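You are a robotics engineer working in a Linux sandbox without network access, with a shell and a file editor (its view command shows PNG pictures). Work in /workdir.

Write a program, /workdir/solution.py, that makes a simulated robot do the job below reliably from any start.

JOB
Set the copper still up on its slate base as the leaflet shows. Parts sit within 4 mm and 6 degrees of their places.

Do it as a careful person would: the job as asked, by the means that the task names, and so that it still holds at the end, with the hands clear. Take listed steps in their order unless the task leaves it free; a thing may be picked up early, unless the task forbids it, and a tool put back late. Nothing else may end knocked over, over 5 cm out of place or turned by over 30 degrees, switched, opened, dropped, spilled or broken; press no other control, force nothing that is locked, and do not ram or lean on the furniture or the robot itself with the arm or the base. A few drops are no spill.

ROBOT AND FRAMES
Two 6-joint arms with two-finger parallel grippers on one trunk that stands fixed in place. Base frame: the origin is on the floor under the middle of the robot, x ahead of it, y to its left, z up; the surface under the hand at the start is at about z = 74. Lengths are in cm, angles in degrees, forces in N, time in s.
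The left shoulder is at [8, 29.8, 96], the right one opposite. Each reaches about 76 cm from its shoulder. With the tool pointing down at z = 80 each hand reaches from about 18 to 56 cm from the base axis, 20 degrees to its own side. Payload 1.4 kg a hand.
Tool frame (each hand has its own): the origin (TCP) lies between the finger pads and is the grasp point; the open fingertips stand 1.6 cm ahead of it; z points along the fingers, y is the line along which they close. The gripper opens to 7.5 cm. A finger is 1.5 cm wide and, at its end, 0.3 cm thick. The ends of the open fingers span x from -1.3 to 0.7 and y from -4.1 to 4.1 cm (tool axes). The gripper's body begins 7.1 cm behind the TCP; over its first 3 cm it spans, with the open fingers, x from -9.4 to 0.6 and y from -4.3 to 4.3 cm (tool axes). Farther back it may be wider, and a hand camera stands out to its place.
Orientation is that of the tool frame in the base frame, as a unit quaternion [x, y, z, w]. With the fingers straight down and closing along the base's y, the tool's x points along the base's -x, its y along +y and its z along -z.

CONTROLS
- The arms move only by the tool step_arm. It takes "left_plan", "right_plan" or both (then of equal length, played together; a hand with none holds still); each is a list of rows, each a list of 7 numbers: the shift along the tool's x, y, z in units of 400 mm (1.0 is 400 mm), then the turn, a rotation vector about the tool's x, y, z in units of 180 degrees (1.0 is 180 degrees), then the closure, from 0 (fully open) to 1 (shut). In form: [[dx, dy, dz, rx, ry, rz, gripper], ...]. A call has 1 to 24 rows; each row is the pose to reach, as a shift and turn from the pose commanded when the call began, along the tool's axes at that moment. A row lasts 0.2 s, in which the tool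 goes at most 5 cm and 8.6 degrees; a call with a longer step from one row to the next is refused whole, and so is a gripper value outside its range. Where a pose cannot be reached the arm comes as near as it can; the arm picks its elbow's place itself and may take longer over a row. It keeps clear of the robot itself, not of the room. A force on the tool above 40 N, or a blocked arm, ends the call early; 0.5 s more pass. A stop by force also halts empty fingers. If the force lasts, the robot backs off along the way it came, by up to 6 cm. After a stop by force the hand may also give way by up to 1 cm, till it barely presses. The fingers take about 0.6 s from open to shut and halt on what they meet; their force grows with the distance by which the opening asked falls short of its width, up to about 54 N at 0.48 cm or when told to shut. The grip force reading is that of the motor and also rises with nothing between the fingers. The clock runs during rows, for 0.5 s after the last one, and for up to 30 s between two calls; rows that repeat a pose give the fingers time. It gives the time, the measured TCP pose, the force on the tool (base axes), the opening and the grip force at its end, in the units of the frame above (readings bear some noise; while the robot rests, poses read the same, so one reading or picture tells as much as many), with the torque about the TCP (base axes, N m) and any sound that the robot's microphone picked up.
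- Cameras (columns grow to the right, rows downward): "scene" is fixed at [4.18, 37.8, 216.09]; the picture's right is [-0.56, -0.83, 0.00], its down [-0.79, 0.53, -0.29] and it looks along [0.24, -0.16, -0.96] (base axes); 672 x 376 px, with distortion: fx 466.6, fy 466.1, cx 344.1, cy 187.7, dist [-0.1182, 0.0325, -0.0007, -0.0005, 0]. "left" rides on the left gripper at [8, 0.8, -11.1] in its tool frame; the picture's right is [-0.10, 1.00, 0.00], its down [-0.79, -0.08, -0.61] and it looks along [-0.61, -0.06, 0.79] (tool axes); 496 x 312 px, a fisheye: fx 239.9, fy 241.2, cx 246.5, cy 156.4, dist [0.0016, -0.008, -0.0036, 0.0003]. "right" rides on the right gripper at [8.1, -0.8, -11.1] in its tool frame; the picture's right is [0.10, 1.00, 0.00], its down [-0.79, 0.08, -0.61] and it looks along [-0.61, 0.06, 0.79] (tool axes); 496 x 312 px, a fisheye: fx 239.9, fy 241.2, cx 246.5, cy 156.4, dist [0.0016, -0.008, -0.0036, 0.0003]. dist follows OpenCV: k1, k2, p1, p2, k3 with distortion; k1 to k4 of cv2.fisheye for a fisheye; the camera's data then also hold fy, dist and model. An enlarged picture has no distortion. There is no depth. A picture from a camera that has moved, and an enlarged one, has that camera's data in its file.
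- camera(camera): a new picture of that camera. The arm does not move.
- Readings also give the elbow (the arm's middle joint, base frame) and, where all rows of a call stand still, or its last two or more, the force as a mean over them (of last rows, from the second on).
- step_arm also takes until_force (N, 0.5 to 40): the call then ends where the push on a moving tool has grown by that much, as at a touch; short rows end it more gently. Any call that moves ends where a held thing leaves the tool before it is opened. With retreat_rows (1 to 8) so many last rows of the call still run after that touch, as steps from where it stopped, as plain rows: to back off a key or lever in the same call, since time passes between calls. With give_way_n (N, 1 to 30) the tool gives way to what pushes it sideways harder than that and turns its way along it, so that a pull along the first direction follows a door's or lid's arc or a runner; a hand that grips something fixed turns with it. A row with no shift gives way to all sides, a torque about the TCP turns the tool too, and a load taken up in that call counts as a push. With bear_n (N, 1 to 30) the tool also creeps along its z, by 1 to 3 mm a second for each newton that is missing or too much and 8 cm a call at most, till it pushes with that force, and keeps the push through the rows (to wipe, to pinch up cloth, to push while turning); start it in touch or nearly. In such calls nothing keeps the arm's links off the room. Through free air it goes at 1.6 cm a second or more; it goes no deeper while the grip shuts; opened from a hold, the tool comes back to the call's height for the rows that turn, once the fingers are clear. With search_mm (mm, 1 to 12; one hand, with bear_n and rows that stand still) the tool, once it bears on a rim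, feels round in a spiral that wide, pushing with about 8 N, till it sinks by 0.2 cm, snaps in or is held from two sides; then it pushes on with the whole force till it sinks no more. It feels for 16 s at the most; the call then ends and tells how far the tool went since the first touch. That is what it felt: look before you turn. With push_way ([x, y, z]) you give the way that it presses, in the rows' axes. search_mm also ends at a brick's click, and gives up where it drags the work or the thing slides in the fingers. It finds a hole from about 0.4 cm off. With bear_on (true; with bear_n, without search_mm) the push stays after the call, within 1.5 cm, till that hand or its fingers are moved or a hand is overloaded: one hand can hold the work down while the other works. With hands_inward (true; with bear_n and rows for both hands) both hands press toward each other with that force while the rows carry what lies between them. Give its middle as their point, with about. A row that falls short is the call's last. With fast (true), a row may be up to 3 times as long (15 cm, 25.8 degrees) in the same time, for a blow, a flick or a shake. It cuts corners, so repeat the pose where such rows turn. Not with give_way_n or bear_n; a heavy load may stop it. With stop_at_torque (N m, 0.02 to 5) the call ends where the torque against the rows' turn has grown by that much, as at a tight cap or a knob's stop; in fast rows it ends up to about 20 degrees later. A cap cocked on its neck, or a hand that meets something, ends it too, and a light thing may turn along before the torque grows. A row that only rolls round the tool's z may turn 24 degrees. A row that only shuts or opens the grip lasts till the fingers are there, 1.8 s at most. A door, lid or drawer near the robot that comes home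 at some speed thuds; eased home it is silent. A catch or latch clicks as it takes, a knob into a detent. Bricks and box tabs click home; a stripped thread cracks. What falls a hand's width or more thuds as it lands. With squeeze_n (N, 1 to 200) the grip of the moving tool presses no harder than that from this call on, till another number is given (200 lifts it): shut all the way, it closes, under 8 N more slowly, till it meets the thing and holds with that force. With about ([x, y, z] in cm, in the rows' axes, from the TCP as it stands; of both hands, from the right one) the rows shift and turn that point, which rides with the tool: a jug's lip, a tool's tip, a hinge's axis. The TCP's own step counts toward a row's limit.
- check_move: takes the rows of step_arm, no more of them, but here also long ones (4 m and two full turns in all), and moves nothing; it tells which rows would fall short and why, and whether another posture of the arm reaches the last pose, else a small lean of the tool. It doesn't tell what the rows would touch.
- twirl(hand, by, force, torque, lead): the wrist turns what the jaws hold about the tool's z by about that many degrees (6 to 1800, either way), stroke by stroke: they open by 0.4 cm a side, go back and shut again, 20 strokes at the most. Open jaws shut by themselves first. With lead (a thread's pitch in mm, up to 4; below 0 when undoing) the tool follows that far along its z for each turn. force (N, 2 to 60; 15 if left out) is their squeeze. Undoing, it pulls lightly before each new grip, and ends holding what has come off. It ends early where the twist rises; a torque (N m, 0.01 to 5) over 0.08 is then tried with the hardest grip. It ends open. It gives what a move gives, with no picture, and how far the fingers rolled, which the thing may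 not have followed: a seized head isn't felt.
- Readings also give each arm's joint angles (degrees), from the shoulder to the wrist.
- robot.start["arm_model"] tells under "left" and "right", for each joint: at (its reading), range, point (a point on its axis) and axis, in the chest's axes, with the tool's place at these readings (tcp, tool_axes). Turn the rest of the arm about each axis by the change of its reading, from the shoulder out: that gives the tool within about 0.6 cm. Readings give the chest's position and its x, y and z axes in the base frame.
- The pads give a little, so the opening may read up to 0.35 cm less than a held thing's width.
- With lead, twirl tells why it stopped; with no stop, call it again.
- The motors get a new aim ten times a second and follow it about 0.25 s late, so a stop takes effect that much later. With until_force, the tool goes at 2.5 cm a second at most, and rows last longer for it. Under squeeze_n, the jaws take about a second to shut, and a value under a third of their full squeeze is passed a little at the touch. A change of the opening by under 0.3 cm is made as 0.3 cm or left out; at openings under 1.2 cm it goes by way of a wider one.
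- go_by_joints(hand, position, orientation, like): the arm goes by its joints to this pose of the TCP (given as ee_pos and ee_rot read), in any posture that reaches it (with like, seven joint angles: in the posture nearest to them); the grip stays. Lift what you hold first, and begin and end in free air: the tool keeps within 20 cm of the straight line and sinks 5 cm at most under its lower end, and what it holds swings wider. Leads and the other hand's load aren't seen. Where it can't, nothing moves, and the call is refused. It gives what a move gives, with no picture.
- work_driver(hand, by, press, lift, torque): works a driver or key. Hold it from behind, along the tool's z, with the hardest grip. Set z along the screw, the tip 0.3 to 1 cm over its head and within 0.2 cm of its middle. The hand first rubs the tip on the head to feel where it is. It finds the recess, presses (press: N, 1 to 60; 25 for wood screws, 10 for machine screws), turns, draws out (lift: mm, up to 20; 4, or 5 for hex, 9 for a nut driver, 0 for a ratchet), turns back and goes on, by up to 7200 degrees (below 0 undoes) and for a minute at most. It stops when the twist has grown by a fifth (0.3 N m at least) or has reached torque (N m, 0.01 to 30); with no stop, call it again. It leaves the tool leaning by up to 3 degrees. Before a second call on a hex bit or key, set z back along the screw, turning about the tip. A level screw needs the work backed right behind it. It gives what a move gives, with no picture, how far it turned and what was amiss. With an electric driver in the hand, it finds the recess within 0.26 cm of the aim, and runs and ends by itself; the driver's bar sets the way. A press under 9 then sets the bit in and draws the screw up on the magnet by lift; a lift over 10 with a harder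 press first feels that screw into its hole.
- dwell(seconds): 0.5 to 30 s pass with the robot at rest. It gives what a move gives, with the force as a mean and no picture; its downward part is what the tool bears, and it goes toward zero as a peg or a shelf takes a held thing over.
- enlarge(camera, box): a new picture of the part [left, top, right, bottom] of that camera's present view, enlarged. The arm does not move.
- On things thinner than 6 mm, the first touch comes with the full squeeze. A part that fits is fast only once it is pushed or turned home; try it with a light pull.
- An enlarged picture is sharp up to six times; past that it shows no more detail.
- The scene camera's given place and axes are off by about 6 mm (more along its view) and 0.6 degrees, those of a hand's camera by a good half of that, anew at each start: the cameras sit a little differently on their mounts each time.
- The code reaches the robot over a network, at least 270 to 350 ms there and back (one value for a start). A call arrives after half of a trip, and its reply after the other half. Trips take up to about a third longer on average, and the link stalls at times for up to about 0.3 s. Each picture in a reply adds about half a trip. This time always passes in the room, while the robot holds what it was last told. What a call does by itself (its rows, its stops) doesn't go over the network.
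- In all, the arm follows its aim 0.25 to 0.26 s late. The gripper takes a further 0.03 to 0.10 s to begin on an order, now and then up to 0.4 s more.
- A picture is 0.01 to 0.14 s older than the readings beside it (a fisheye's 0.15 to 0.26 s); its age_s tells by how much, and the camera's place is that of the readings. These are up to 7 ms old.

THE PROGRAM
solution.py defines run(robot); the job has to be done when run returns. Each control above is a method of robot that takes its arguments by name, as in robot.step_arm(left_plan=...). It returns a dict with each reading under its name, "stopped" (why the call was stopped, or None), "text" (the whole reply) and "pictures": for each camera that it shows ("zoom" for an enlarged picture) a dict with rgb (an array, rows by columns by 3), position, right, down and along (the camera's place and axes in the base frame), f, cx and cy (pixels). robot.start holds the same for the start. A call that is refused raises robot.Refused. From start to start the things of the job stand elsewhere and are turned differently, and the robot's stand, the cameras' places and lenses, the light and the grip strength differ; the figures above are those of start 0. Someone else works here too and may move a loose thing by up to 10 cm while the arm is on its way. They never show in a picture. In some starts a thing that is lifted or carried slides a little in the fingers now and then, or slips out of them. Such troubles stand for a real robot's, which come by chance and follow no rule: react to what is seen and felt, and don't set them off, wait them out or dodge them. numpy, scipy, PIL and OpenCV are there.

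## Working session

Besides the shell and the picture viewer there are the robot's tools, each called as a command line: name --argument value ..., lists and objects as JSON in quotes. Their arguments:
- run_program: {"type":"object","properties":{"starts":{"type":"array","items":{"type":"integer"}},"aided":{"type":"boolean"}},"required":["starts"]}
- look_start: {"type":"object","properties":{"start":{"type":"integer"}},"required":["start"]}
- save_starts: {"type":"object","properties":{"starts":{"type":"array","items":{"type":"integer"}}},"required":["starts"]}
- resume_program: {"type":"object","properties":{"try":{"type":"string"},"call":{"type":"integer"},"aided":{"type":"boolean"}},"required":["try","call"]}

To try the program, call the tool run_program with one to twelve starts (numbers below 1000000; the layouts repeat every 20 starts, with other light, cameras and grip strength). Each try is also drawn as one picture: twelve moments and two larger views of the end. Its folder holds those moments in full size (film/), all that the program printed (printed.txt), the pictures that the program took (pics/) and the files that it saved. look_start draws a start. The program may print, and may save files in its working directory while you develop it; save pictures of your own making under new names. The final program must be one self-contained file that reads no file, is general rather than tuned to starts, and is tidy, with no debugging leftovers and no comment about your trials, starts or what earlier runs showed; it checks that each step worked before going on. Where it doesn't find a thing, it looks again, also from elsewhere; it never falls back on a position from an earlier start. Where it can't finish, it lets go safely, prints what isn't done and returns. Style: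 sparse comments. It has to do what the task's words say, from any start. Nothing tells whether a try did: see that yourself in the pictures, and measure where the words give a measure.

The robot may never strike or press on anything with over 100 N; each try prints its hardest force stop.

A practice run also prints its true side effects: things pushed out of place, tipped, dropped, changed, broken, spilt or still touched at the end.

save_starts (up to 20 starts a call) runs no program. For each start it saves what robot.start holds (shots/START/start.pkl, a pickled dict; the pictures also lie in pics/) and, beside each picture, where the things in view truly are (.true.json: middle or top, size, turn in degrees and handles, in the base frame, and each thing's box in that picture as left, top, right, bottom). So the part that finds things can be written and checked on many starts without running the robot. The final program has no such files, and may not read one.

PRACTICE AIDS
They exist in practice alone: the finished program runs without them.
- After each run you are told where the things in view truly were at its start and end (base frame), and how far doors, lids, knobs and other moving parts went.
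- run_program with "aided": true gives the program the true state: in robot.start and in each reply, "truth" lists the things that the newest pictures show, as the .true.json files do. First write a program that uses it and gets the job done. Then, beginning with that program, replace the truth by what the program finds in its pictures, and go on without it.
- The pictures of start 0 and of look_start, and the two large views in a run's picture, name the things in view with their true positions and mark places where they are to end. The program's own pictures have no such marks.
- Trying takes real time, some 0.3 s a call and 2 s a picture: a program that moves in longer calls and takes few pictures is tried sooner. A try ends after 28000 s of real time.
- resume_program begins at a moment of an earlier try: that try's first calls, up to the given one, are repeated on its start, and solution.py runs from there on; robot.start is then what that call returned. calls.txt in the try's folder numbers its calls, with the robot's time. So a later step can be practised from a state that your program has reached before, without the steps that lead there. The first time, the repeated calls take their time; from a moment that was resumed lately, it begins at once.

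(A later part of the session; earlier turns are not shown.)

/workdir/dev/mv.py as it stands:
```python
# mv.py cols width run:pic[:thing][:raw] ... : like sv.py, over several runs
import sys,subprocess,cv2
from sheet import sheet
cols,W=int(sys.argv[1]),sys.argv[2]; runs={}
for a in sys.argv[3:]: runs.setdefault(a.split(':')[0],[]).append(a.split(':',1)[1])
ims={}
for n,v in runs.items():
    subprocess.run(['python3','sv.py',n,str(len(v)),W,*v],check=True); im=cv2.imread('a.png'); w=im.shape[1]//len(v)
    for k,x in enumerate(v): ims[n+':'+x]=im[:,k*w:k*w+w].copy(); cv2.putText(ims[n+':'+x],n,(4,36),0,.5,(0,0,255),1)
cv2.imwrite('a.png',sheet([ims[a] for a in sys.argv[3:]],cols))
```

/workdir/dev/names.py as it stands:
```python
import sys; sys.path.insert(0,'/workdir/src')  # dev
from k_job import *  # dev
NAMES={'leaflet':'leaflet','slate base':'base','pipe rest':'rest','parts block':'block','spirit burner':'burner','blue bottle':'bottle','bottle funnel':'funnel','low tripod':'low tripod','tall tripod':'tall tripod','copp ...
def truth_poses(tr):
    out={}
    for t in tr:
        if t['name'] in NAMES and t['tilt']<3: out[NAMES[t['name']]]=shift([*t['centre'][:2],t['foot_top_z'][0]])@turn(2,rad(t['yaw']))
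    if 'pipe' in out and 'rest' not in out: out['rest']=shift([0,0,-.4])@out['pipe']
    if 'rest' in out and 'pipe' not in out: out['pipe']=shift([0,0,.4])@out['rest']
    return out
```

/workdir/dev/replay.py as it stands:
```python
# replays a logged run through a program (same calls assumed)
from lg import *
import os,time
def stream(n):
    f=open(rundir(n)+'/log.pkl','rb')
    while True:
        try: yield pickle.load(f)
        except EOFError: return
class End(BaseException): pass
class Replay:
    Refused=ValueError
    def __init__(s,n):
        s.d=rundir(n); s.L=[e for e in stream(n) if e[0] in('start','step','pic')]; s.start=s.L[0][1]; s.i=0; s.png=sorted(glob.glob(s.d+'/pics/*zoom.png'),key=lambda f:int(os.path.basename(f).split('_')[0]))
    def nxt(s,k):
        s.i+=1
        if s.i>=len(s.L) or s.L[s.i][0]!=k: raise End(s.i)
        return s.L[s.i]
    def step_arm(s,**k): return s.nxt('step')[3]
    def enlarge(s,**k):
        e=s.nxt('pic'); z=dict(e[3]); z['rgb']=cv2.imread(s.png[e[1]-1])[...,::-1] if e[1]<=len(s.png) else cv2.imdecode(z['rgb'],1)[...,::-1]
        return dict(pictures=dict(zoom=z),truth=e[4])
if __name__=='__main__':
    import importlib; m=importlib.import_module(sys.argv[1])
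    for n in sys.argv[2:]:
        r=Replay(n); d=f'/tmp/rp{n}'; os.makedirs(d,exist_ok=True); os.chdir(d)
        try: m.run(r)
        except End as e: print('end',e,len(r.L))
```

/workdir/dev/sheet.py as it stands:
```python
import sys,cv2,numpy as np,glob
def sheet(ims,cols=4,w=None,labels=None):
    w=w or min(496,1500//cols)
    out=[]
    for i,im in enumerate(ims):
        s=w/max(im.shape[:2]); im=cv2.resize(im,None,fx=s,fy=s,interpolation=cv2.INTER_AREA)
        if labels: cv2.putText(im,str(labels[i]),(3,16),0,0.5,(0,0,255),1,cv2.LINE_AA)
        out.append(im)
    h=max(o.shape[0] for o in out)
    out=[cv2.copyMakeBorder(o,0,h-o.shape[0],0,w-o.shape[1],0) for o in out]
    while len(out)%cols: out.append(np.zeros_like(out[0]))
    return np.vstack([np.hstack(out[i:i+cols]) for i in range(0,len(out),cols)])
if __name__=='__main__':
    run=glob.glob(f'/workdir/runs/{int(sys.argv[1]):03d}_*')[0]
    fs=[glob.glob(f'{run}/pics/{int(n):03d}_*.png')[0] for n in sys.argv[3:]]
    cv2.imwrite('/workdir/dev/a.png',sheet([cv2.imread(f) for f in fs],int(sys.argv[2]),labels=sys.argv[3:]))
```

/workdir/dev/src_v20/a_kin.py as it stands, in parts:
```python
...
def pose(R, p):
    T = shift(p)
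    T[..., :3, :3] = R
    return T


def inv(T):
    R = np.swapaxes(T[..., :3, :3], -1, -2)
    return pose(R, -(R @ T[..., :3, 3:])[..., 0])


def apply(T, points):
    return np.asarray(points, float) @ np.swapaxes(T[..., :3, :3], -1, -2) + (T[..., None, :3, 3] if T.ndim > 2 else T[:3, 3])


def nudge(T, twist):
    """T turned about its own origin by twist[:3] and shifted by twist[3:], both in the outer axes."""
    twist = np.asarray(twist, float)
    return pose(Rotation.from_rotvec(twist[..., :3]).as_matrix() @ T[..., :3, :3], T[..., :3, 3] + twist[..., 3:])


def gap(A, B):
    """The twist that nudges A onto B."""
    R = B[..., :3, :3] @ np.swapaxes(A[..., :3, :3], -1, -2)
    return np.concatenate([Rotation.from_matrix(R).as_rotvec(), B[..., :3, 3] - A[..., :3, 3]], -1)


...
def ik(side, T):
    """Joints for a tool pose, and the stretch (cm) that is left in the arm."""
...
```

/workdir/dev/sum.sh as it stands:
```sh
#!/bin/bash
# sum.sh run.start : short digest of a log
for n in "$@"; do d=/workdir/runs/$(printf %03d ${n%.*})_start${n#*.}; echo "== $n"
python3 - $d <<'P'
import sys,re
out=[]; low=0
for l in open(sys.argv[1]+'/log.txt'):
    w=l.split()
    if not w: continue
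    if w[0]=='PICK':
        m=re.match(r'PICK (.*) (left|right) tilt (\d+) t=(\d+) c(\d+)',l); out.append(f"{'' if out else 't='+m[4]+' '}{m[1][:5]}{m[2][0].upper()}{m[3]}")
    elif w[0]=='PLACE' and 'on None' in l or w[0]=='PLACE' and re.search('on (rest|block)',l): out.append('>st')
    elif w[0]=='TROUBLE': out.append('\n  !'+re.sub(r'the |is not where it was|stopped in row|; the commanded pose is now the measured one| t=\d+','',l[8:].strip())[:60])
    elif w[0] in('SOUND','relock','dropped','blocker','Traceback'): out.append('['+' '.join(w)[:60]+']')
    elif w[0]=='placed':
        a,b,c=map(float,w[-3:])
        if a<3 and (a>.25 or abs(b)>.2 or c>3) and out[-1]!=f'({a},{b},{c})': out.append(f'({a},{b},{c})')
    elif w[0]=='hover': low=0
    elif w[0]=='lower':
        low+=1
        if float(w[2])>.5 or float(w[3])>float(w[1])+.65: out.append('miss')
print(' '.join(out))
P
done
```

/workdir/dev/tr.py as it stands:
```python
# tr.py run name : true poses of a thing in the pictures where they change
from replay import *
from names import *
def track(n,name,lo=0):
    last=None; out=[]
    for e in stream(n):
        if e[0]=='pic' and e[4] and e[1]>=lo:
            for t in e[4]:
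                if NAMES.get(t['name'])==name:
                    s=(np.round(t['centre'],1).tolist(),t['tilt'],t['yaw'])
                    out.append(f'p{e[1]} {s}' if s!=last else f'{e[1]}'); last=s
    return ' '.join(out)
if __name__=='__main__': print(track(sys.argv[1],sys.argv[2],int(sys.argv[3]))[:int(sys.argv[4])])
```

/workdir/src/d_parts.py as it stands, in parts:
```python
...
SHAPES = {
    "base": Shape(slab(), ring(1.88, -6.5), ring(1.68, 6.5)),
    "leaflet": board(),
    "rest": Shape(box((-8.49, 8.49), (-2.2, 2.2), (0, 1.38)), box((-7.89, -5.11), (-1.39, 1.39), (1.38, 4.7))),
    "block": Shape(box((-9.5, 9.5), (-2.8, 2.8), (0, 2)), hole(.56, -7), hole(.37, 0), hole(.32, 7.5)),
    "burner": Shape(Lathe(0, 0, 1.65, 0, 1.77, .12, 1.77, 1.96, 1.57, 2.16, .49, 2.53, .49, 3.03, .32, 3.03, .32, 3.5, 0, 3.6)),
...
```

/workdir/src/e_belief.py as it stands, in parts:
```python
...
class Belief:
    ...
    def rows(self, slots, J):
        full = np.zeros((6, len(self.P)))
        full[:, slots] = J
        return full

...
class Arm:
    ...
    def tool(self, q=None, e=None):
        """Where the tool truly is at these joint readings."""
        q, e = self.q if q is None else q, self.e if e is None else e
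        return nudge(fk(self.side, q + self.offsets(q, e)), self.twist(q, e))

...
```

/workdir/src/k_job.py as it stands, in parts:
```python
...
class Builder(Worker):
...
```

run_program --starts '[80,81,82,83,84,85,86,87,88,90]' --aided true

```text
start 80: the program ran to its end; ended at 1392 s after 647 calls; force stops 0; side effects: none; picture: runs/021_start80/film.png
truly, at the start (base frame, cm): slate base middle [53.5, 6.7, 75.2], turned 143.0 degrees; spirit burner middle [33.3, 41.5, 75.8], turned -35.0 degrees; low tripod middle [45.6, 34.0, 76.7], turned 91.0 degrees; copper pot middle [48.3, 55.9, 77.3], turned -78.0 degrees; steam plate middle [64.3, 28.6, 75.3], turned -153.0 degrees; copper column middle [36.1, 52.7, 76.9], turned 178.0 degrees; lavender basket middle [54.5, 29.1, 76.2], turned 83.0 degrees; copper dome middle [35.8, 30.5, 76.9], turned 87.0 degrees; blue bottle middle [54.1, -13.7, 76.7], turned 143.0 degrees; bottle funnel middle [44.2, -22.4, 75.6], turned 10.0 degrees; tall tripod middle [32.8, -39.9, 78.9], turned 75.0 degrees; cooling bucket middle [51.6, -27.7, 77.5], turned 74.0 degrees; cooling coil middle [29.8, -10.6, 78.9], turned 115.0 degrees; swan-neck pipe middle [34.3, 10.6, 78.0], turned -97.0 degrees; dial thermometer middle [52.3, -38.7, 75.3], turned -81.0 degrees; parts block middle [34.0, -25.0, 75.0], turned -90.0 degrees
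truly, at the end (base frame, cm): slate base middle [53.5, 6.7, 75.2], turned 143.0 degrees; spirit burner middle [58.7, 2.9, 77.6], turned 78.0 degrees; low tripod middle [58.7, 2.7, 78.5], turned 22.0 degrees; copper pot middle [58.8, 2.6, 83.8], turned -95.0 degrees; steam plate middle [58.8, 2.6, 87.1], turned -87.0 degrees; copper column middle [58.8, 2.6, 89.2], turned 102.0 degrees; lavender basket middle [59.0, 2.6, 91.1], turned 116.0 degrees; copper dome middle [58.8, 2.7, 94.2], turned 9.0 degrees; blue bottle middle [48.4, 10.7, 78.5], turned -153.0 degrees; bottle funnel middle [48.4, 10.6, 81.8], turned 73.0 degrees; tall tripod middle [48.3, 10.6, 80.7], turned 144.0 degrees; cooling bucket middle [48.3, 10.6, 88.4], turned 148.0 degrees; cooling coil middle [48.3, 10.7, 88.9], turned 178.0 degrees; swan-neck pipe middle [53.6, 6.7, 96.4], turned 143.0 degrees; dial thermometer middle [58.7, 2.7, 99.9], turned -68.0 degrees; parts block middle [34.0, -25.0, 75.0], turned -90.0 degrees
The still is set up.
1392 107

start 81: the program ran to its end; ended at 1493 s after 643 calls; force stops 0; side effects: none; picture: runs/021_start81/film.png
truly, at the start (base frame, cm): slate base middle [58.5, 4.8, 75.2], turned -93.0 degrees; spirit burner middle [30.5, 43.3, 75.8], turned 124.0 degrees; low tripod middle [41.3, 39.4, 76.7], turned 119.0 degrees; copper pot middle [62.6, 25.8, 77.3], turned -82.0 degrees; steam plate middle [26.3, 16.9, 75.3], turned 150.0 degrees; copper column middle [57.6, 41.2, 76.9], turned -91.0 degrees; lavender basket middle [29.4, -9.6, 76.2], turned 123.0 degrees; copper dome middle [50.3, 58.3, 76.9], turned 22.0 degrees; blue bottle middle [51.9, -42.4, 76.7], turned -110.0 degrees; bottle funnel middle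 [45.1, -6.6, 75.6], turned 84.0 degrees; tall tripod middle [54.0, -31.0, 78.9], turned -147.0 degrees; cooling bucket middle [54.5, -18.0, 77.5], turned -53.0 degrees; cooling coil middle [43.0, -32.7, 78.9], turned 68.0 degrees; swan-neck pipe middle [41.6, 7.3, 78.0], turned -105.0 degrees; dial thermometer middle [43.6, -13.2, 75.3], turned 155.0 degrees; pipe rest middle [41.6, 7.3, 76.3], turned -105.0 degrees
truly, at the end (base frame, cm): slate base middle [58.5, 4.8, 75.2], turned -93.0 degrees; spirit burner middle [58.8, 11.3, 77.6], turned 102.0 degrees; low tripod middle [47.3, 10.1, 76.9], turned 166.0 degrees; copper pot middle [57.8, 6.8, 79.7], turned -179.0 degrees; steam plate middle [26.3, 16.9, 75.3], turned 150.0 degrees; copper column middle [57.6, 41.2, 76.9], turned -91.0 degrees; lavender basket middle [29.4, -9.6, 76.2], turned 123.0 degrees; copper dome middle [50.3, 58.3, 76.9], turned 22.0 degrees; blue bottle middle [58.1, -1.7, 78.5], turned 36.0 degrees; bottle funnel middle [58.1, -1.8, 81.8], turned 41.0 degrees; tall tripod middle [58.2, -1.7, 80.7], turned -92.0 degrees; cooling bucket middle [54.5, -18.0, 77.5], turned -53.0 degrees; cooling coil middle [43.0, -32.7, 78.9], turned 68.0 degrees; swan-neck pipe middle [41.5, 7.3, 78.0], turned -104.0 degrees; dial thermometer middle [43.6, -13.2, 75.3], turned 155.0 degrees; parts block middle [34.0, -25.0, 75.0], turned -90.0 degrees
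Stopped: not found: pot
Not in place: pot, bucket, steam plate, coil, column, basket, dome, pipe, thermometer
1493 263

start 82: the program ran to its end; ended at 1418 s after 555 calls; force stops 0; side effects: none; picture: runs/021_start82/film.png
truly, at the start (base frame, cm): slate base middle [51.0, -6.7, 75.2], turned -92.0 degrees; spirit burner middle [31.1, 13.2, 75.8], turned 5.0 degrees; low tripod middle [34.2, 21.4, 76.7], turned -125.0 degrees; copper pot middle [42.3, 34.8, 77.3], turned 122.0 degrees; steam plate middle [46.2, 18.8, 75.3], turned -45.0 degrees; copper column middle [62.6, 28.3, 76.9], turned -56.0 degrees; lavender basket middle [53.6, 32.3, 76.2], turned 41.0 degrees; copper dome middle [28.4, 37.5, 76.9], turned 90.0 degrees; blue bottle middle [40.8, -6.1, 76.7], turned 152.0 degrees; bottle funnel middle [49.4, -48.0, 75.6], turned -174.0 degrees; tall tripod middle [46.0, -34.3, 78.9], turned 113.0 degrees; cooling bucket middle [61.7, -38.5, 77.5], turned -34.0 degrees; cooling coil middle [67.8, -14.0, 78.9], turned -67.0 degrees; swan-neck pipe middle [32.6, -3.0, 78.0], turned -91.0 degrees; dial thermometer middle [55.7, -25.7, 75.3], turned 30.0 degrees; pipe rest middle [32.6, -3.0, 76.3], turned -91.0 degrees
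truly, at the end (base frame, cm): slate base middle [51.0, -6.7, 75.2], turned -92.0 degrees; spirit burner middle [51.2, -0.2, 77.6], turned -88.0 degrees; low tripod middle [51.1, -0.3, 78.5], turned 131.0 degrees; copper pot middle [51.2, -0.3, 83.8], turned 55.0 degrees; steam plate middle [51.3, -0.3, 87.1], turned -138.0 degrees; copper column middle [60.6, -6.7, 76.8], turned 59.0 degrees; lavender basket middle [53.6, 32.3, 76.2], turned 41.0 degrees; copper dome middle [28.4, 37.5, 76.9], turned 90.0 degrees; blue bottle middle [50.7, -13.2, 78.5], turned 87.0 degrees; bottle funnel middle [50.7, -13.2, 81.8], turned -176.0 degrees; tall tripod middle [50.8, -13.2, 80.7], turned 149.0 degrees; cooling bucket middle [50.8, -13.2, 88.4], turned -6.0 degrees; cooling coil middle [50.7, -13.3, 88.9], turned -71.0 degrees; swan-neck pipe middle [32.6, -3.0, 78.0], turned -91.0 degrees; dial thermometer middle [55.7, -25.7, 75.3], turned 30.0 degrees; parts block middle [34.0, -30.0, 75.0], turned -90.0 degrees
Stopped: the column would not be seated
Not in place: column, basket, dome, pipe, thermometer
1417 277

start 83: the program ran to its end; ended at 912 s after 335 calls; force stops 0; side effects: none; picture: runs/021_start83/film.png
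truly, at the start (base frame, cm): slate base middle [47.7, -7.2, 75.2], turned 171.0 degrees; spirit burner middle [29.1, 34.4, 75.8], turned 1.0 degrees; low tripod middle [49.8, 12.8, 76.7], turned 39.0 degrees; copper pot middle [52.2, 38.4, 77.3], turned -167.0 degrees; steam plate middle [23.6, 16.0, 75.3], turned 31.0 degrees; copper column middle [35.3, 43.4, 76.9], turned -112.0 degrees; lavender basket middle [33.6, 12.1, 76.2], turned 38.0 degrees; copper dome middle [38.9, 28.0, 76.9], turned -81.0 degrees; blue bottle middle [58.8, -20.3, 76.7], turned 118.0 degrees; bottle funnel middle [60.9, -27.7, 75.6], turned 86.0 degrees; tall tripod middle [42.7, -29.1, 78.9], turned -22.0 degrees; cooling bucket middle [55.1, -40.1, 77.5], turned -80.0 degrees; cooling coil middle [44.0, -40.0, 78.9], turned -97.0 degrees; swan-neck pipe middle [27.7, -18.2, 78.0], turned -103.0 degrees; dial thermometer middle [40.7, -50.5, 75.3], turned -165.0 degrees; pipe rest middle [27.7, -18.2, 76.3], turned -103.0 degrees
truly, at the end (base frame, cm): slate base middle [47.7, -7.2, 75.2], turned 171.0 degrees; spirit burner middle [54.1, -8.2, 77.6], turned -9.0 degrees; low tripod middle [54.1, -8.3, 78.5], turned 52.0 degrees; copper pot middle [52.2, 38.4, 77.3], turned -167.0 degrees; steam plate middle [23.6, 16.0, 75.3], turned 31.0 degrees; copper column middle [35.3, 43.4, 76.9], turned -112.0 degrees; lavender basket middle [33.6, 12.1, 76.2], turned 38.0 degrees; copper dome middle [38.9, 28.0, 76.9], turned -81.0 degrees; blue bottle middle [41.3, -6.1, 78.5], turned -174.0 degrees; bottle funnel middle [55.2, 16.5, 75.2], turned -79.0 degrees; tall tripod middle [36.4, -8.3, 78.0], turned 60.0 degrees; cooling bucket middle [55.1, -40.1, 77.5], turned -80.0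 degrees; cooling coil middle [44.0, -40.0, 78.9], turned -97.0 degrees; swan-neck pipe middle [27.7, -18.2, 78.0], turned -103.0 degrees; dial thermometer middle [40.7, -50.5, 75.3], turned -165.0 degrees; parts block middle [29.0, -40.0, 75.0], turned -90.0 degrees
Stopped: not found: tall tripod
Not in place: tall tripod, pot, bucket, steam plate, coil, column, basket, dome, pipe, thermometer
912 210

start 84: the program ran to its end; ended at 1359 s after 655 calls; force stops 0; side effects: none; picture: runs/021_start84/film.png
truly, at the start (base frame, cm): slate base middle [59.5, 15.3, 75.2], turned -7.0 degrees; spirit burner middle [31.9, 17.3, 75.8], turned -142.0 degrees; low tripod middle [63.7, 44.5, 76.7], turned -28.0 degrees; copper pot middle [37.5, 32.3, 77.3], turned -142.0 degrees; steam plate middle [38.8, 43.9, 75.3], turned 11.0 degrees; copper column middle [40.4, 56.0, 76.9], turned -102.0 degrees; lavender basket middle [48.7, 27.8, 76.2], turned -84.0 degrees; copper dome middle [67.3, 61.4, 76.9], turned 101.0 degrees; blue bottle middle [60.2, 2.0, 76.7], turned 96.0 degrees; bottle funnel middle [48.4, 1.5, 75.6], turned -105.0 degrees; tall tripod middle [73.0, -30.7, 78.9], turned -118.0 degrees; cooling bucket middle [48.0, -22.2, 77.5], turned -125.0 degrees; cooling coil middle [33.5, -5.3, 78.9], turned -1.0 degrees; swan-neck pipe middle [39.5, 15.9, 78.0], turned -96.0 degrees; dial thermometer middle [47.3, -36.8, 75.3], turned -42.0 degrees; pipe rest middle [39.5, 15.9, 76.3], turned -96.0 degrees
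truly, at the end (base frame, cm): slate base middle [59.5, 15.3, 75.2], turned -7.0 degrees; spirit burner middle [53.0, 16.1, 77.6], turned 121.0 degrees; copper pot middle [52.9, 16.0, 83.8], turned 130.0 degrees; steam plate middle [52.8, 16.1, 87.1], turned 50.0 degrees; copper column middle [53.0, 16.0, 89.2], turned -118.0 degrees; lavender basket middle [53.1, 16.0, 91.1], turned -91.0 degrees; copper dome middle [53.0, 16.0, 94.2], turned 75.0 degrees; blue bottle middle [66.0, 14.4, 78.5], turned 109.0 degrees; bottle funnel middle [66.0, 14.4, 81.8], turned -114.0 degrees; tall tripod middle [66.0, 14.5, 80.7], turned -127.0 degrees; cooling bucket middle [66.0, 14.4, 88.4], turned -58.0 degrees; cooling coil middle [65.9, 14.4, 88.9], turned -86.0 degrees; swan-neck pipe middle [59.5, 15.2, 96.4], turned -7.0 degrees; dial thermometer middle [53.1, 16.0, 99.9], turned 3.0 degrees
The still is set up.
1359 88

start 85: the program ran to its end; ended at 2140 s after 1092 calls; force stops 0; side effects: none; picture: runs/021_start85/film.png
truly, at the start (base frame, cm): slate base middle [63.7, 7.9, 75.2], turned -100.0 degrees; spirit burner middle [66.1, 29.7, 75.8], turned -2.0 degrees; low tripod middle [54.3, 54.7, 76.7], turned 114.0 degrees; copper pot middle [40.2, 41.4, 77.3], turned -22.0 degrees; steam plate middle [53.5, 28.6, 75.3], turned 29.0 degrees; copper column middle [39.9, 15.8, 76.9], turned 49.0 degrees; lavender basket middle [50.1, 15.9, 76.2], turned -38.0 degrees; copper dome middle [67.5, 39.9, 76.9], turned -40.0 degrees; blue bottle middle [62.3, -29.1, 76.7], turned 15.0 degrees; bottle funnel middle [34.4, 6.0, 75.6], turned -153.0 degrees; tall tripod middle [55.3, -35.0, 78.9], turned -12.0 degrees; cooling bucket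 middle [56.6, -44.6, 77.5], turned -42.0 degrees; cooling coil middle [46.3, -31.8, 78.9], turned -103.0 degrees; swan-neck pipe middle [44.3, -2.5, 78.0], turned -77.0 degrees; dial thermometer middle [45.2, -23.5, 75.3], turned 169.0 degrees; parts block middle [39.0, -25.0, 75.0], turned -90.0 degrees
truly, at the end (base frame, cm): slate base middle [63.7, 7.9, 75.2], turned -100.0 degrees; spirit burner middle [64.8, 14.4, 77.6], turned -58.0 degrees; low tripod middle [64.7, 14.4, 78.5], turned 21.0 degrees; copper pot middle [64.6, 14.4, 83.8], turned -102.0 degrees; copper column middle [64.6, 14.4, 89.2], turned 18.0 degrees; lavender basket middle [64.6, 14.4, 91.1], turned -54.0 degrees; copper dome middle [64.7, 14.4, 94.2], turned -71.0 degrees; blue bottle middle [62.6, 1.4, 78.5], turned 114.0 degrees; bottle funnel middle [62.6, 1.5, 81.8], turned -179.0 degrees; tall tripod middle [62.6, 1.5, 80.7], turned 20.0 degrees; cooling bucket middle [62.6, 1.5, 88.4], turned -14.0 degrees; cooling coil middle [62.6, 1.5, 88.9], turned -113.0 degrees; swan-neck pipe middle [63.6, 8.0, 96.4], turned -99.0 degrees; dial thermometer middle [64.6, 14.4, 99.9], turned 178.0 degrees; parts block middle [39.0, -25.0, 75.0], turned -90.0 degrees
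The still is set up.
2140 172

start 86: the program ran to its end; ended at 2107 s after 938 calls; force stops 0; side effects: none; picture: runs/021_start86/film.png
truly, at the start (base frame, cm): slate base middle [66.7, -12.9, 75.2], turned 161.0 degrees; spirit burner middle [63.1, 5.2, 75.8], turned 14.0 degrees; low tripod middle [58.4, 40.3, 76.7], turned -126.0 degrees; copper pot middle [63.8, 24.0, 77.3], turned 79.0 degrees; steam plate middle [46.4, 42.1, 75.3], turned 50.0 degrees; copper column middle [50.7, 27.5, 76.9], turned -98.0 degrees; lavender basket middle [55.3, 12.2, 76.2], turned 110.0 degrees; copper dome middle [33.5, 26.4, 76.9], turned -124.0 degrees; blue bottle middle [32.4, -47.7, 76.7], turned -160.0 degrees; bottle funnel middle [39.3, -48.9, 75.6], turned 74.0 degrees; tall tripod middle [65.0, -41.4, 78.9], turned 104.0 degrees; cooling bucket middle [55.4, -31.6, 77.5], turned 1.0 degrees; cooling coil middle [44.5, -41.3, 78.9], turned -126.0 degrees; swan-neck pipe middle [35.9, -7.7, 78.0], turned -99.0 degrees; dial thermometer middle [43.1, -9.2, 75.3], turned 155.0 degrees; parts block middle [39.0, -35.0, 75.0], turned -90.0 degrees
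truly, at the end (base frame, cm): slate base middle [66.7, -12.9, 75.2], turned 161.0 degrees; spirit burner middle [72.8, -15.0, 77.6], turned -6.0 degrees; low tripod middle [72.8, -15.1, 78.5], turned 41.0 degrees; copper pot middle [72.8, -15.1, 83.8], turned 97.0 degrees; steam plate middle [72.9, -15.1, 87.1], turned 0.0 degrees; copper column middle [72.9, -15.1, 89.2], turned -138.0 degrees; lavender basket middle [73.0, -15.2, 91.1], turned 99.0 degrees; copper dome middle [72.8, -15.2, 94.2], turned -165.0 degrees; blue bottle middle [60.6, -10.8, 78.5], turned -39.0 degrees; bottle funnel middle [60.6, -10.9, 81.8], turned 75.0 degrees; tall tripod middle [60.6, -10.9, 80.7], turned 160.0 degrees; cooling bucket middle [60.6, -10.8, 88.4], turned 51.0 degrees; cooling coil middle [60.6, -10.8, 88.9], turned -46.0 degrees; swan-neck pipe middle [66.7, -12.9, 96.4], turned 161.0 degrees; dial thermometer middle [72.9, -15.1, 99.9], turned 55.0 degrees; parts block middle [39.0, -35.0, 75.0], turned -90.0 degrees
The still is set up.
2106 211

start 87: the program ran to its end; ended at 1434 s after 622 calls; force stops 0; side effects: none; picture: runs/021_start87/film.png
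truly, at the start (base frame, cm): slate base middle [52.9, 2.6, 75.2], turned -71.0 degrees; spirit burner middle [40.4, 31.3, 75.8], turned 110.0 degrees; low tripod middle [57.3, 54.3, 76.7], turned -23.0 degrees; copper pot middle [63.5, 31.7, 77.3], turned 121.0 degrees; steam plate middle [47.9, 27.9, 75.3], turned 84.0 degrees; copper column middle [32.1, 40.1, 76.9], turned 52.0 degrees; lavender basket middle [34.4, 20.5, 76.2], turned -87.0 degrees; copper dome middle [42.3, 42.8, 76.9], turned -158.0 degrees; blue bottle middle [29.4, -11.9, 76.7], turned -73.0 degrees; bottle funnel middle [42.3, -15.8, 75.6], turned -118.0 degrees; tall tripod middle [52.5, -26.2, 78.9], turned 123.0 degrees; cooling bucket middle [69.8, -21.4, 77.5], turned 44.0 degrees; cooling coil middle [36.7, -42.3, 78.9], turned 166.0 degrees; swan-neck pipe middle [34.5, 1.4, 78.0], turned -86.0 degrees; dial thermometer middle [70.1, -11.4, 75.3], turned 114.0 degrees; parts block middle [34.0, -25.0, 75.0], turned -90.0 degrees
truly, at the end (base frame, cm): slate base middle [52.9, 2.6, 75.2], turned -71.0 degrees; spirit burner middle [50.9, 8.6, 77.6], turned -9.0 degrees; low tripod middle [50.7, 8.7, 78.5], turned -71.0 degrees; copper pot middle [50.7, 8.8, 83.8], turned 102.0 degrees; steam plate middle [50.7, 8.7, 87.1], turned -5.0 degrees; copper column middle [50.7, 8.7, 89.2], turned -47.0 degrees; lavender basket middle [50.7, 8.7, 91.1], turned -56.0 degrees; copper dome middle [50.7, 8.7, 94.2], turned -152.0 degrees; blue bottle middle [55.0, -3.6, 78.5], turned 53.0 degrees; bottle funnel middle [55.1, -3.6, 81.8], turned -69.0 degrees; tall tripod middle [55.0, -3.7, 80.7], turned -175.0 degrees; cooling bucket middle [55.1, -3.6, 88.4], turned 63.0 degrees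; cooling coil middle [55.1, -3.6, 88.9], turned 159.0 degrees; swan-neck pipe middle [45.4, 3.8, 76.2], turned -82.0 degrees; dial thermometer middle [70.1, -11.4, 75.3], turned 114.0 degrees; parts block middle [34.0, -25.0, 75.0], turned -90.0 degrees
Stopped: not found: pipe
Not in place: pipe, thermometer
1434 203

start 88: the program ran to its end; ended at 1851 s after 823 calls; force stops 0; side effects: none; picture: runs/021_start88/film.png
truly, at the start (base frame, cm): slate base middle [70.5, -1.3, 75.2], turned -17.0 degrees; spirit burner middle [45.1, -5.3, 75.8], turned -90.0 degrees; low tripod middle [34.4, 33.1, 76.7], turned 9.0 degrees; copper pot middle [43.7, 15.9, 77.3], turned -9.0 degrees; steam plate middle [47.7, 49.3, 75.3], turned -48.0 degrees; copper column middle [61.0, 20.2, 76.9], turned -38.0 degrees; lavender basket middle [56.6, 40.2, 76.2], turned 111.0 degrees; copper dome middle [38.3, 44.5, 76.9], turned -135.0 degrees; blue bottle middle [45.1, 3.7, 76.7], turned -177.0 degrees; bottle funnel middle [41.9, -35.1, 75.6], turned 138.0 degrees; tall tripod middle [52.0, -17.3, 78.9], turned 8.0 degrees; cooling bucket middle [67.2, -25.4, 77.5], turned 55.0 degrees; cooling coil middle [58.5, -28.8, 78.9], turned 95.0 degrees; swan-neck pipe middle [34.0, 3.7, 78.0], turned -92.0 degrees; dial thermometer middle [27.3, -14.9, 75.3], turned -98.0 degrees; parts block middle [34.0, -25.0, 75.0], turned -90.0 degrees
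truly, at the end (base frame, cm): slate base middle [63.7, -3.2, 75.2], turned -16.0 degrees; spirit burner middle [57.5, -1.5, 77.6], turned -93.0 degrees; low tripod middle [57.5, -1.4, 78.5], turned -16.0 degrees; copper pot middle [57.6, -1.4, 83.8], turned -55.0 degrees; steam plate middle [57.6, -1.5, 87.1], turned -24.0 degrees; lavender basket middle [57.6, -1.4, 91.1], turned 83.0 degrees; copper dome middle [57.5, -1.4, 94.2], turned -64.0 degrees; blue bottle middle [70.0, -5.0, 78.5], turned 124.0 degrees; bottle funnel middle [70.0, -5.0, 81.8], turned 150.0 degrees; tall tripod middle [70.1, -5.0, 80.7], turned -16.0 degrees; cooling bucket middle [70.1, -5.0, 88.4], turned 69.0 degrees; cooling coil middle [70.1, -4.9, 88.9], turned 148.0 degrees; swan-neck pipe middle [63.8, -3.2, 96.4], turned -16.0 degrees; dial thermometer middle [27.5, -12.6, 75.0], turned -81.0 degrees; parts block middle [34.0, -25.0, 75.0], turned -90.0 degrees
Stopped: not found: thermometer
Not in place: thermometer
1851 222

start 90: the program ran to its end; ended at 1734 s after 774 calls; force stops 0; side effects: none; picture: runs/021_start90/film.png
truly, at the start (base frame, cm): slate base middle [53.7, 9.8, 75.2], turned 177.0 degrees; spirit burner middle [31.8, 27.0, 75.8], turned 167.0 degrees; low tripod middle [41.6, 39.0, 76.7], turned 163.0 degrees; copper pot middle [41.9, 27.0, 77.3], turned 132.0 degrees; steam plate middle [51.2, 55.3, 75.3], turned 100.0 degrees; copper column middle [31.6, 56.0, 76.9], turned 163.0 degrees; lavender basket middle [60.7, 36.9, 76.2], turned 100.0 degrees; copper dome middle [57.1, 26.3, 76.9], turned -157.0 degrees; blue bottle middle [41.6, -8.5, 76.7], turned 14.0 degrees; bottle funnel middle [46.5, -35.3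, 75.6], turned -177.0 degrees; tall tripod middle [61.7, -4.9, 78.9], turned 126.0 degrees; cooling bucket middle [54.5, -14.2, 77.5], turned 75.0 degrees; cooling coil middle [59.7, -23.1, 78.9], turned 59.0 degrees; swan-neck pipe middle [33.0, -3.7, 78.0], turned -74.0 degrees; dial thermometer middle [55.6, -29.6, 75.3], turned -174.0 degrees; parts block middle [34.0, -25.0, 75.0], turned -90.0 degrees
truly, at the end (base frame, cm): slate base middle [53.7, 9.8, 75.2], turned 177.0 degrees; spirit burner middle [60.1, 9.6, 77.6], turned -156.0 degrees; low tripod middle [60.2, 9.5, 78.5], turned 177.0 degrees; copper pot middle [60.2, 9.5, 83.8], turned 169.0 degrees; steam plate middle [60.3, 9.4, 87.1], turned 12.0 degrees; copper column middle [60.3, 9.4, 89.2], turned 40.0 degrees; lavender basket middle [60.3, 9.3, 91.1], turned 68.0 degrees; copper dome middle [60.3, 9.4, 94.2], turned 159.0 degrees; blue bottle middle [47.1, 10.1, 78.5], turned 65.0 degrees; bottle funnel middle [47.2, 10.2, 81.8], turned 112.0 degrees; tall tripod middle [47.2, 10.2, 80.7], turned 177.0 degrees; cooling bucket middle [47.3, 10.3, 88.4], turned -141.0 degrees; cooling coil middle [47.3, 10.3, 88.9], turned 84.0 degrees; swan-neck pipe middle [53.7, 9.9, 96.4], turned 176.0 degrees; dial thermometer middle [60.2, 9.5, 99.9], turned 2.0 degrees; parts block middle [34.0, -25.0, 75.0], turned -90.0 degrees
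The still is set up.
1734 149
```

```bash
cd /workdir/dev; ./sum.sh 21.80 21.81 21.82 21.83 21.84 21.85 21.86 21.87 21.88 21.90 | cut -c1-200
```

```text
== 21.80
t=86 burneL35 
  !induced c43 [dropped burner] burneL30 bottlR35 funneR35 low tL35 tall R45 potL35 
  !induced c252 [dropped pot] potL35 buckeR45 steamL40 [SOUND heard: thud] 
  !induced c337 [dropped steam plate] steamL45 coilL35 columL45 baskeL50 domeL50 
  !induced c494 [dropped dome] domeL50 pipeR71 
  !induced c552 [dropped pipe] pipeR92 (0.14,0.25,1.67) thermR55
== 21.81
t=80 burneL35 
  !induced c39 [dropped burner] burneL35 bottlR35 [SOUND heard: thud] 
  !induced c101 [dropped bottle] bottlR40 (0.06,0.27,0.26) funneR35 low tL35 tall R45 potL35 miss miss miss miss 
  !pot would not go in c346 miss miss 
  !pot  c421
== 21.82
t=87 burneR35 bottlR35 
  !induced c78 [dropped bottle] bottlR35 funneR35 low tL35 tall R35 potL35 [SOUND heard: thud] 
  !induced c227 [dropped pot] potL35 buckeR35 steamL35 coilR50 columL35 [SOUND heard: thud] 
  !induced c371 [dropped column] 
  !column  c406 
  !column  c508 
  !column  c523 
  !column  c535
== 21.83
t=123 burneL55 bottlR35 funneR35 
  !induced c115 [dropped funnel] funneR65 low tR40 tall R35 [SOUND heard: thud] 
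  !induced c199 [dropped tall tripod]
== 21.84
t=77 burneL35 bottlL40 funneL45 low tL35 tall R80 potL35 buckeL55 
  !induced c238 [dropped bucket] buckeL50 steamL35 
  !induced c301 [dropped steam plate] steamL35 coilL60 
  ! 9 (left hand): held thing left tool c354 [dropped coil] coilL75 columL35 
  !induced c431 [dropped column] columL35 baskeL35 domeL60 pipeL47 miss thermR45 >st thermL40
== 21.85
t=147 burneL40 
  !burner  c56 burneL55 miss bottlR50 funneR50 [SOUND heard: thud] 
  !induced c179 [dropped funnel] funneR80 low tL45 tall R55 potL45 buckeR55 steamL45 miss miss miss miss 
  !steam plate would not go in c496 coilR60 columL50 
  !column  c594 columL50 
  !column  c621 columL50 
  !column  c648 columL50 miss baskeL55 
  !basket  c745 baskeL55 miss domeL55 pipeL53 
  !pipe  c893 pipeR71 
  !pipe  c920 [relock pipe 0.73] thermL55 miss miss miss miss 
  !thermometer would not go in c1062
== 21.86
t=230 burneR55 bottlR35 funneR35 
  !induced c154 [dropped funnel] funneR60 low tL35 
  !low tripod  c205 low tL45 >st 
  ! 8 (left hand): held thing left tool c231 [dropped low tripod] low tL35 >st low tR55 tall R40 potL35 >st potR60 
  !pot  c391 potR60 buckeR40 steamL35 >st steamR55 coilR50 columR65 baskeR60 domeR65 pipeL85 
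  !pipe  c682 pipeR64 [SOUND heard: thud] 
  !induced c719 [dropped pipe] pipeL101 >st pipeL93 
  !pipe  c776 pipeL91 >st pipeL95 thermR35 
  !thermometer  c882 thermR70
== 21.87
t=124 burneL35 bottlL35 
  !induced c90 [dropped bottle] bottlL120 >st bottlL60 funneR35 
  !funnel  c170 funneR70 low tL35 tall R40 potL35 buckeR50 steamL35 coilR50 columL35 baskeL35 domeL35 pipeL57 
  !induced c506 [dropped pipe] 
  !pipe  c516 
  !pipe  c524
== 21.88
t=76 baseR45 burneR35 bottlR60 funneR55 low tL40 
  !low tripod  c149 low tL45 
  ! 10 (left hand): held thing left tool c170 
  !induced c172 [dropped low tripod] low tL50 tall R65 potR40 buckeR60 steamL45 coilR70 columL50 baskeL55 [SOUND heard: thud] 
  !induced c472 [dropped basket] baskeL55 domeL55 
  !induced c533 [dropped dome] domeL90 pipeL63 
  !induced c588 [dropped pipe] pipeL89 >st pipeL87 thermL55 
  !induced c689 [dropped thermometer]
== 21.90
t=91 burneL35 bottlL35 
  !induced c76 [dropped bottle] bottlL50 (0.05,0.29,0.63) funneR35 
  !induced c132 [dropped funnel] funneR150 
  ! 2 (right hand): held thing left tool c155 funneR160 >st 
  !funnel  c186 funneR65 low tL35 tall R40 potL35 buckeR40 
  !induced c352 [dropped bucket] buckeL80 steamL35 coilR50 
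  !induced c465 [dropped coil] coilR140 >st miss miss coilL55 columL40 baskeL45 domeL45 pipeR56 thermR35 >st thermL55
```

```bash
cd /workdir/dev; awk '/PICK low tripod/{f=1} f' ../runs/021_start81/log.txt | cut -c1-120 | head -100; python3 tr.py 21.81 "low tripod" 60 600
```

```text
PICK low tripod left tilt 35 t=396 c179 cpu 42
   p69 c184 low tr:72 column:80
   p70 c186 low tr:68
     appr 0.10 0.08 0.12
     closed 5.80 5.90
   p71 c190 low tr:66
PLACE low tripod left on base t=422 c190
   p72 c193 low tr:62 burner:63 base:76
   p73 c195 low tr:61 burner:69 base:75
     hover 4.60 0.06 4.04 0.60
   p74 c197 low tr:62 burner:68 base:75
     hover 4.60 0.05 4.40 0.25
   p75 c199 low tr:60 burner:55 base:74
     hover 2.10 0.09 1.94 0.26
   p76 c201 low tr:61 burner:56 base:74
     hover 1.25 0.17 1.19 0.12
   p77 c203 low tr:60 burner:57 base:76
     hover 1.25 0.10 1.07 0.05
   p78 c205 low tr:60 burner:58 base:67
     lower 0.15 0.05 0.14 0.07
   p79 c209 burner:38 low tr:65 base:65
     placed low tripod 0.07 -0.00 0.18
     placed low tripod 0.07 -0.00 0.18
     plan tall tripod 1.70
PICK tall tripod right tilt 45 t=458 c209 cpu 44
   p80 c213 tall t:64
   p81 c215 tall t:67
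     appr 0.07 -0.01 0.23
   p82 c217 tall t:65
     appr -0.03 -0.04 0.16
     closed 5.84 5.90
   p83 c221 tall t:65
PLACE tall tripod right on base t=486 c221
   p84 c224 tall t:64 funnel:65 low tr:64 base:88
   p85 c226 tall t:68 funnel:73 low tr:62 base:98
     hover 8.80 0.22 8.56 0.44
   p86 c228 tall t:68 bottle:61 funnel:81 low tr:64 base:97
     hover 6.30 0.26 5.65 0.81
   p87 c230 tall t:68 bottle:70 funnel:83 low tr:64 base:97
     hover 6.30 0.12 5.89 0.33
   p88 c232 tall t:67 bottle:59 funnel:87 low tr:67 base:96
     hover 6.30 0.13 6.15 0.07
   p89 c234 tall t:67 bottle:55 funnel:81 low tr:61 base:96
     hover 3.80 0.11 3.72 0.26
   p90 c236 tall t:72 bottle:69 funnel:74 low tr:56 base:88
     hover 1.25 0.09 1.11 0.17
   p91 c238 tall t:72 funnel:68 bottle:67 low tr:60 base:86
     lower 0.15 0.06 -0.02 0.24
   p92 c242 bottle:70 tall t:75 funnel:84 base:99
     placed tall tripod 0.03 -0.05 0.28
     placed tall tripod 0.03 -0.05 0.28
     plan pot 0.06
PICK pot left tilt 35 t=526 c242 cpu 46
   p93 c248 pot:78 base:90
   p94 c250 pot:74
   p95 c252 pot:73 base:93
     appr -0.02 0.23 0.16
   p96 c254 pot:73 base:91
     appr 0.10 0.23 0.28
   p97 c256 pot:73 base:93
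     appr 0.09 0.18 0.11
   p98 c258 pot:74 base:92
     appr -0.06 0.19 -0.07
     closed 5.64 5.70
   p99 c262 pot:70 base:93
PLACE pot left on low tripod t=566 c262
   p100 c264 pot:71 burner:27 low tr:12 tall t:53 base:73
   p101 c266 pot:72 burner:38 low tr:4 tall t:60 base:92
     hover 1.70 0.40 2.60 0.97
   p102 c268 pot:72 burner:40 low tr:4 tall t:58 base:93
     hover 1.70 0.60 2.62 1.24
   p103 c270 pot:71 burner:36 low tr:5 tall t:56 base:91
     hover 1.70 0.70 2.59 1.54
   p104 c272 pot:72 burner:38 low tr:5 tall t:57 base:91
     hover 1.70 0.88 2.58 2.00
   p105 c274 pot:71 burner:41 low tr:6 tall t:59 base:92
     hover 1.70 0.71 2.55 1.64
   p106 c276 pot:71 burner:39 low tr:5 tall t:53 base:93
     hover 1.25 0.76 2.53 1.63
   p107 c278 pot:69(28) burner:40 low tr:3 base:87
     hover 1.25 0.76 2.55 1.76
   p108 c280 pot:67 burner:39 low tr:7 base:78
     hover 1.25 0.77 2.54 1.26
   p109 c282 pot:71(23) burner:47 low tr:8 base:64
     hover 1.25 0.91 2.56 2.13
   p110 c284 pot:74 burner:26 low tr:7 base:57
     hover 1.25 0.78 2.54 1.62
   p111 c286 pot:73(28) low tr:9 base:69
     lower 0.15 1.71 2.12 3.76
   p112 c291 pot:76(41) low tr:13 base:50
   p113 c292 pot:71 burner:37 low tr:14 tall t:74 base:59
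     hover 1.25 1.70 2.14 2.87
   p114 c294 pot:78 low tr:9 base:28
   p115 c295 pot:69 burner:27 low tr:10 tall t:76 base:66
     hover 1.25 1.53 2.17 2.23
   p116 c297 pot:80 low tr:11 base:23
   p117 c298 pot:69 burner:27 low tr:16 tall t:76 base:65
     hover 1.25 1.48 2.22 2.32
   p118 c300 pot:78 low tr:9 base:23
   p119 c301 pot:69 burner:30 low tr:15 tall t:74 base:55
p60 ([41.3, 39.4, 76.7], 0, 119.0) 61 62 63 64 65 66 67 68 69 70 p71 ([41.2, 39.3, 79.4], 0, 119.0) p72 ([58.5, 11.5, 84.2], 1, 47.0) p73 ([58.7, 11.3, 82.5], 1, 47.0) p74 ([58.7, 11.3, 82.9], 0, 47.0) p75 ([58.7, 11.2, 80.4], 0, 47.0) p76 ([58.8, 11.2, 79.7], 0, 47.0) p77 ([58.7, 11.2, 79.6], 0, 47.0) p78 ([58.7, 11.3, 78.7], 0, 47.0) p79 ([58.7, 11.2, 78.5], 0, 47.0) 80 81 82 83 84 85 86 87 88 89 90 91 92 93 94 95 96 97 98 99 p100 ([58.2, 8.9, 79.5], 28, 42.0) p101 ([58.1, 8.1, 79.7], 41, 37.0) p102 ([58.1, 7.9, 79.8], 42, 36.0) p103 ([58.2, 8.0, 79.8], 41, 35.0) p104 ([58.3, 7.9, 79.8], 42,
```

```bash
cd /workdir/dev; cat > rt.py <<'E'
# rt.py run pic : the commanded path after a picture, with the load's and hand's least distance to other things
from at import *
from scipy.spatial import cKDTree
def paths(n,want=None):
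    last={}; cmd={}; st=None; b=Builder(type('R',(),dict(start=next(stream(n))[1]))); held={}
    for a in b.arms: cmd[a.name]=a.reading
    for e in stream(n):
        if e[0]=='state': last[e[2]['arm']]=e[2]; st=e[2]; pic=e[1]
        if e[0]=='op' and e[1]=='pass_to':
            if e[3]: held[e[3]]=e[2]
            else: held={k:v for k,v in held.items() if v!=e[2]}
        if e[0]=='step':
            side='left' if 'left_plan' in e[2] else 'right'; rows=np.array(e[2][side+'_plan']); arm=b.arms[side=='right']
            P=cmd[side]@nudge(np.eye(4),np.c_[rows[:,3:6]*np.pi,rows[:,:3]*40]); r=e[3]
            rd=pose(Rotation.from_quat(r[side+'_ee_rot']).as_matrix(),r[side+'_ee_pos']); cmd[side]=rd if r['stopped'] else P[-1]
            if st and side in last and (want is None or pic in want):
                s=last[side]; arm.e=s['e']; yield pic,e[1],arm,arm.tool(ik(arm.side,P)[0]),arm.tool(ik(arm.side,rd)[0]),held.get(side),s,st,r
if __name__=='__main__':
    for pic,c,arm,P,rd,load,s,st,r in paths(sys.argv[1],[int(x) for x in sys.argv[2:]]):
        print('pic',pic,'call',c,arm.name,load,len(P),'rows; end off',gap(P[-1],rd)[3:].round(2))
        if not load or load not in s['things']: continue
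        G=inv(s['tool'])@s['things'][load]; trees={m:cKDTree(apply(T,SHAPES[m].skin)) for m,T in st['things'].items() if m!=load}
        for T in P:
            X=apply(T@G,SHAPES[load].skin); d={m:t.query(X,distance_upper_bound=9)[0].min() for m,t in trees.items()}; m=min(d,key=d.get)
            print('   ',(T@G)[:3,3].round(1),m,round(d[m],1))
E
python3 rt.py 21.81 99
```

```text
pic 99 call 263 left pot 17 rows; end off [ 0.38  1.01 -0.88]
    [63.4 23.6 77.5] base 5.0
    [63.4 22.2 78.6] base 4.8
    [63.4 20.2 80.2] low tripod 4.3
    [63.3 18.1 81.8] low tripod 3.2
    [63.2 16.7 82.9] low tripod 3.1
    [63.  15.9 83.6] low tripod 3.3
    [62.4 14.8 83.6] low tripod 2.6
    [61.2 12.8 83.6] low tripod 2.5
    [59.9 10.8 83.6] low tripod 2.5
    [59.1  9.9 83.6] low tripod 2.5
    [59.3 10.5 83.9] low tripod 2.9
    [59.   9.3 83.2] low tripod 2.2
    [59.3 10.3 83.9] low tripod 2.8
    [59.   9.5 83.4] low tripod 2.3
    [59.2 10.1 83.7] low tripod 2.7
    [59.1  9.8 83.5] low tripod 2.5
    [59.1  9.9 83.6] low tripod 2.5
```

```bash
cd /workdir/dev; python3 tr.py 21.81 pot 97 330; echo; python3 tr.py 21.81 burner 97 200; echo; python3 tr.py 21.81 base 97 100; echo; sed -n 262,266p ../runs/021_start81/calls.txt | cut -c1-200; rm -f a.png; python3 mv.py 3 480 21.81:99 21.81:100 21.81:101 2>&1 | tail -2
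```

```text
p97 ([62.6, 25.8, 77.3], 0, -82.0) 98 p99 ([61.4, 25.9, 78.7], 2, -82.0) p100 ([59.3, 12.5, 86.0], 1, -93.0) p101 ([59.0, 11.1, 86.3], 1, -95.0) p102 ([59.1, 10.8, 86.4], 2, -95.0) p103 ([59.2, 11.0, 86.3], 2, -95.0) p104 ([59.3, 10.9, 86.3], 2, -95.0) p105 ([59.2, 10.9, 86.3], 2, -95.0) 106 p107 ([59.5, 10.9, 86.3], 1, -95.0) p

p97 ([58.8, 11.2, 77.6], 0, 100.0) 98 99 p100 ([58.6, 10.6, 78.1], 23, 102.0) p101 ([58.7, 11.2, 77.6], 0, 100.0) 102 103 104 105 106 107 108 109 110 111 112 113 114 115 116 117 118 119 p120 ([58.7, 1

p97 ([58.5, 4.8, 75.2], 0, -93.0) 98 99 100 101 102 103 104 105 106 107 108 109 110 111 112 113 114 

262 566.8 s enlarge
263 571.4 s step_arm
264 571.8 s enlarge
265 574.9 s step_arm
266 575.2 s enlarge
```

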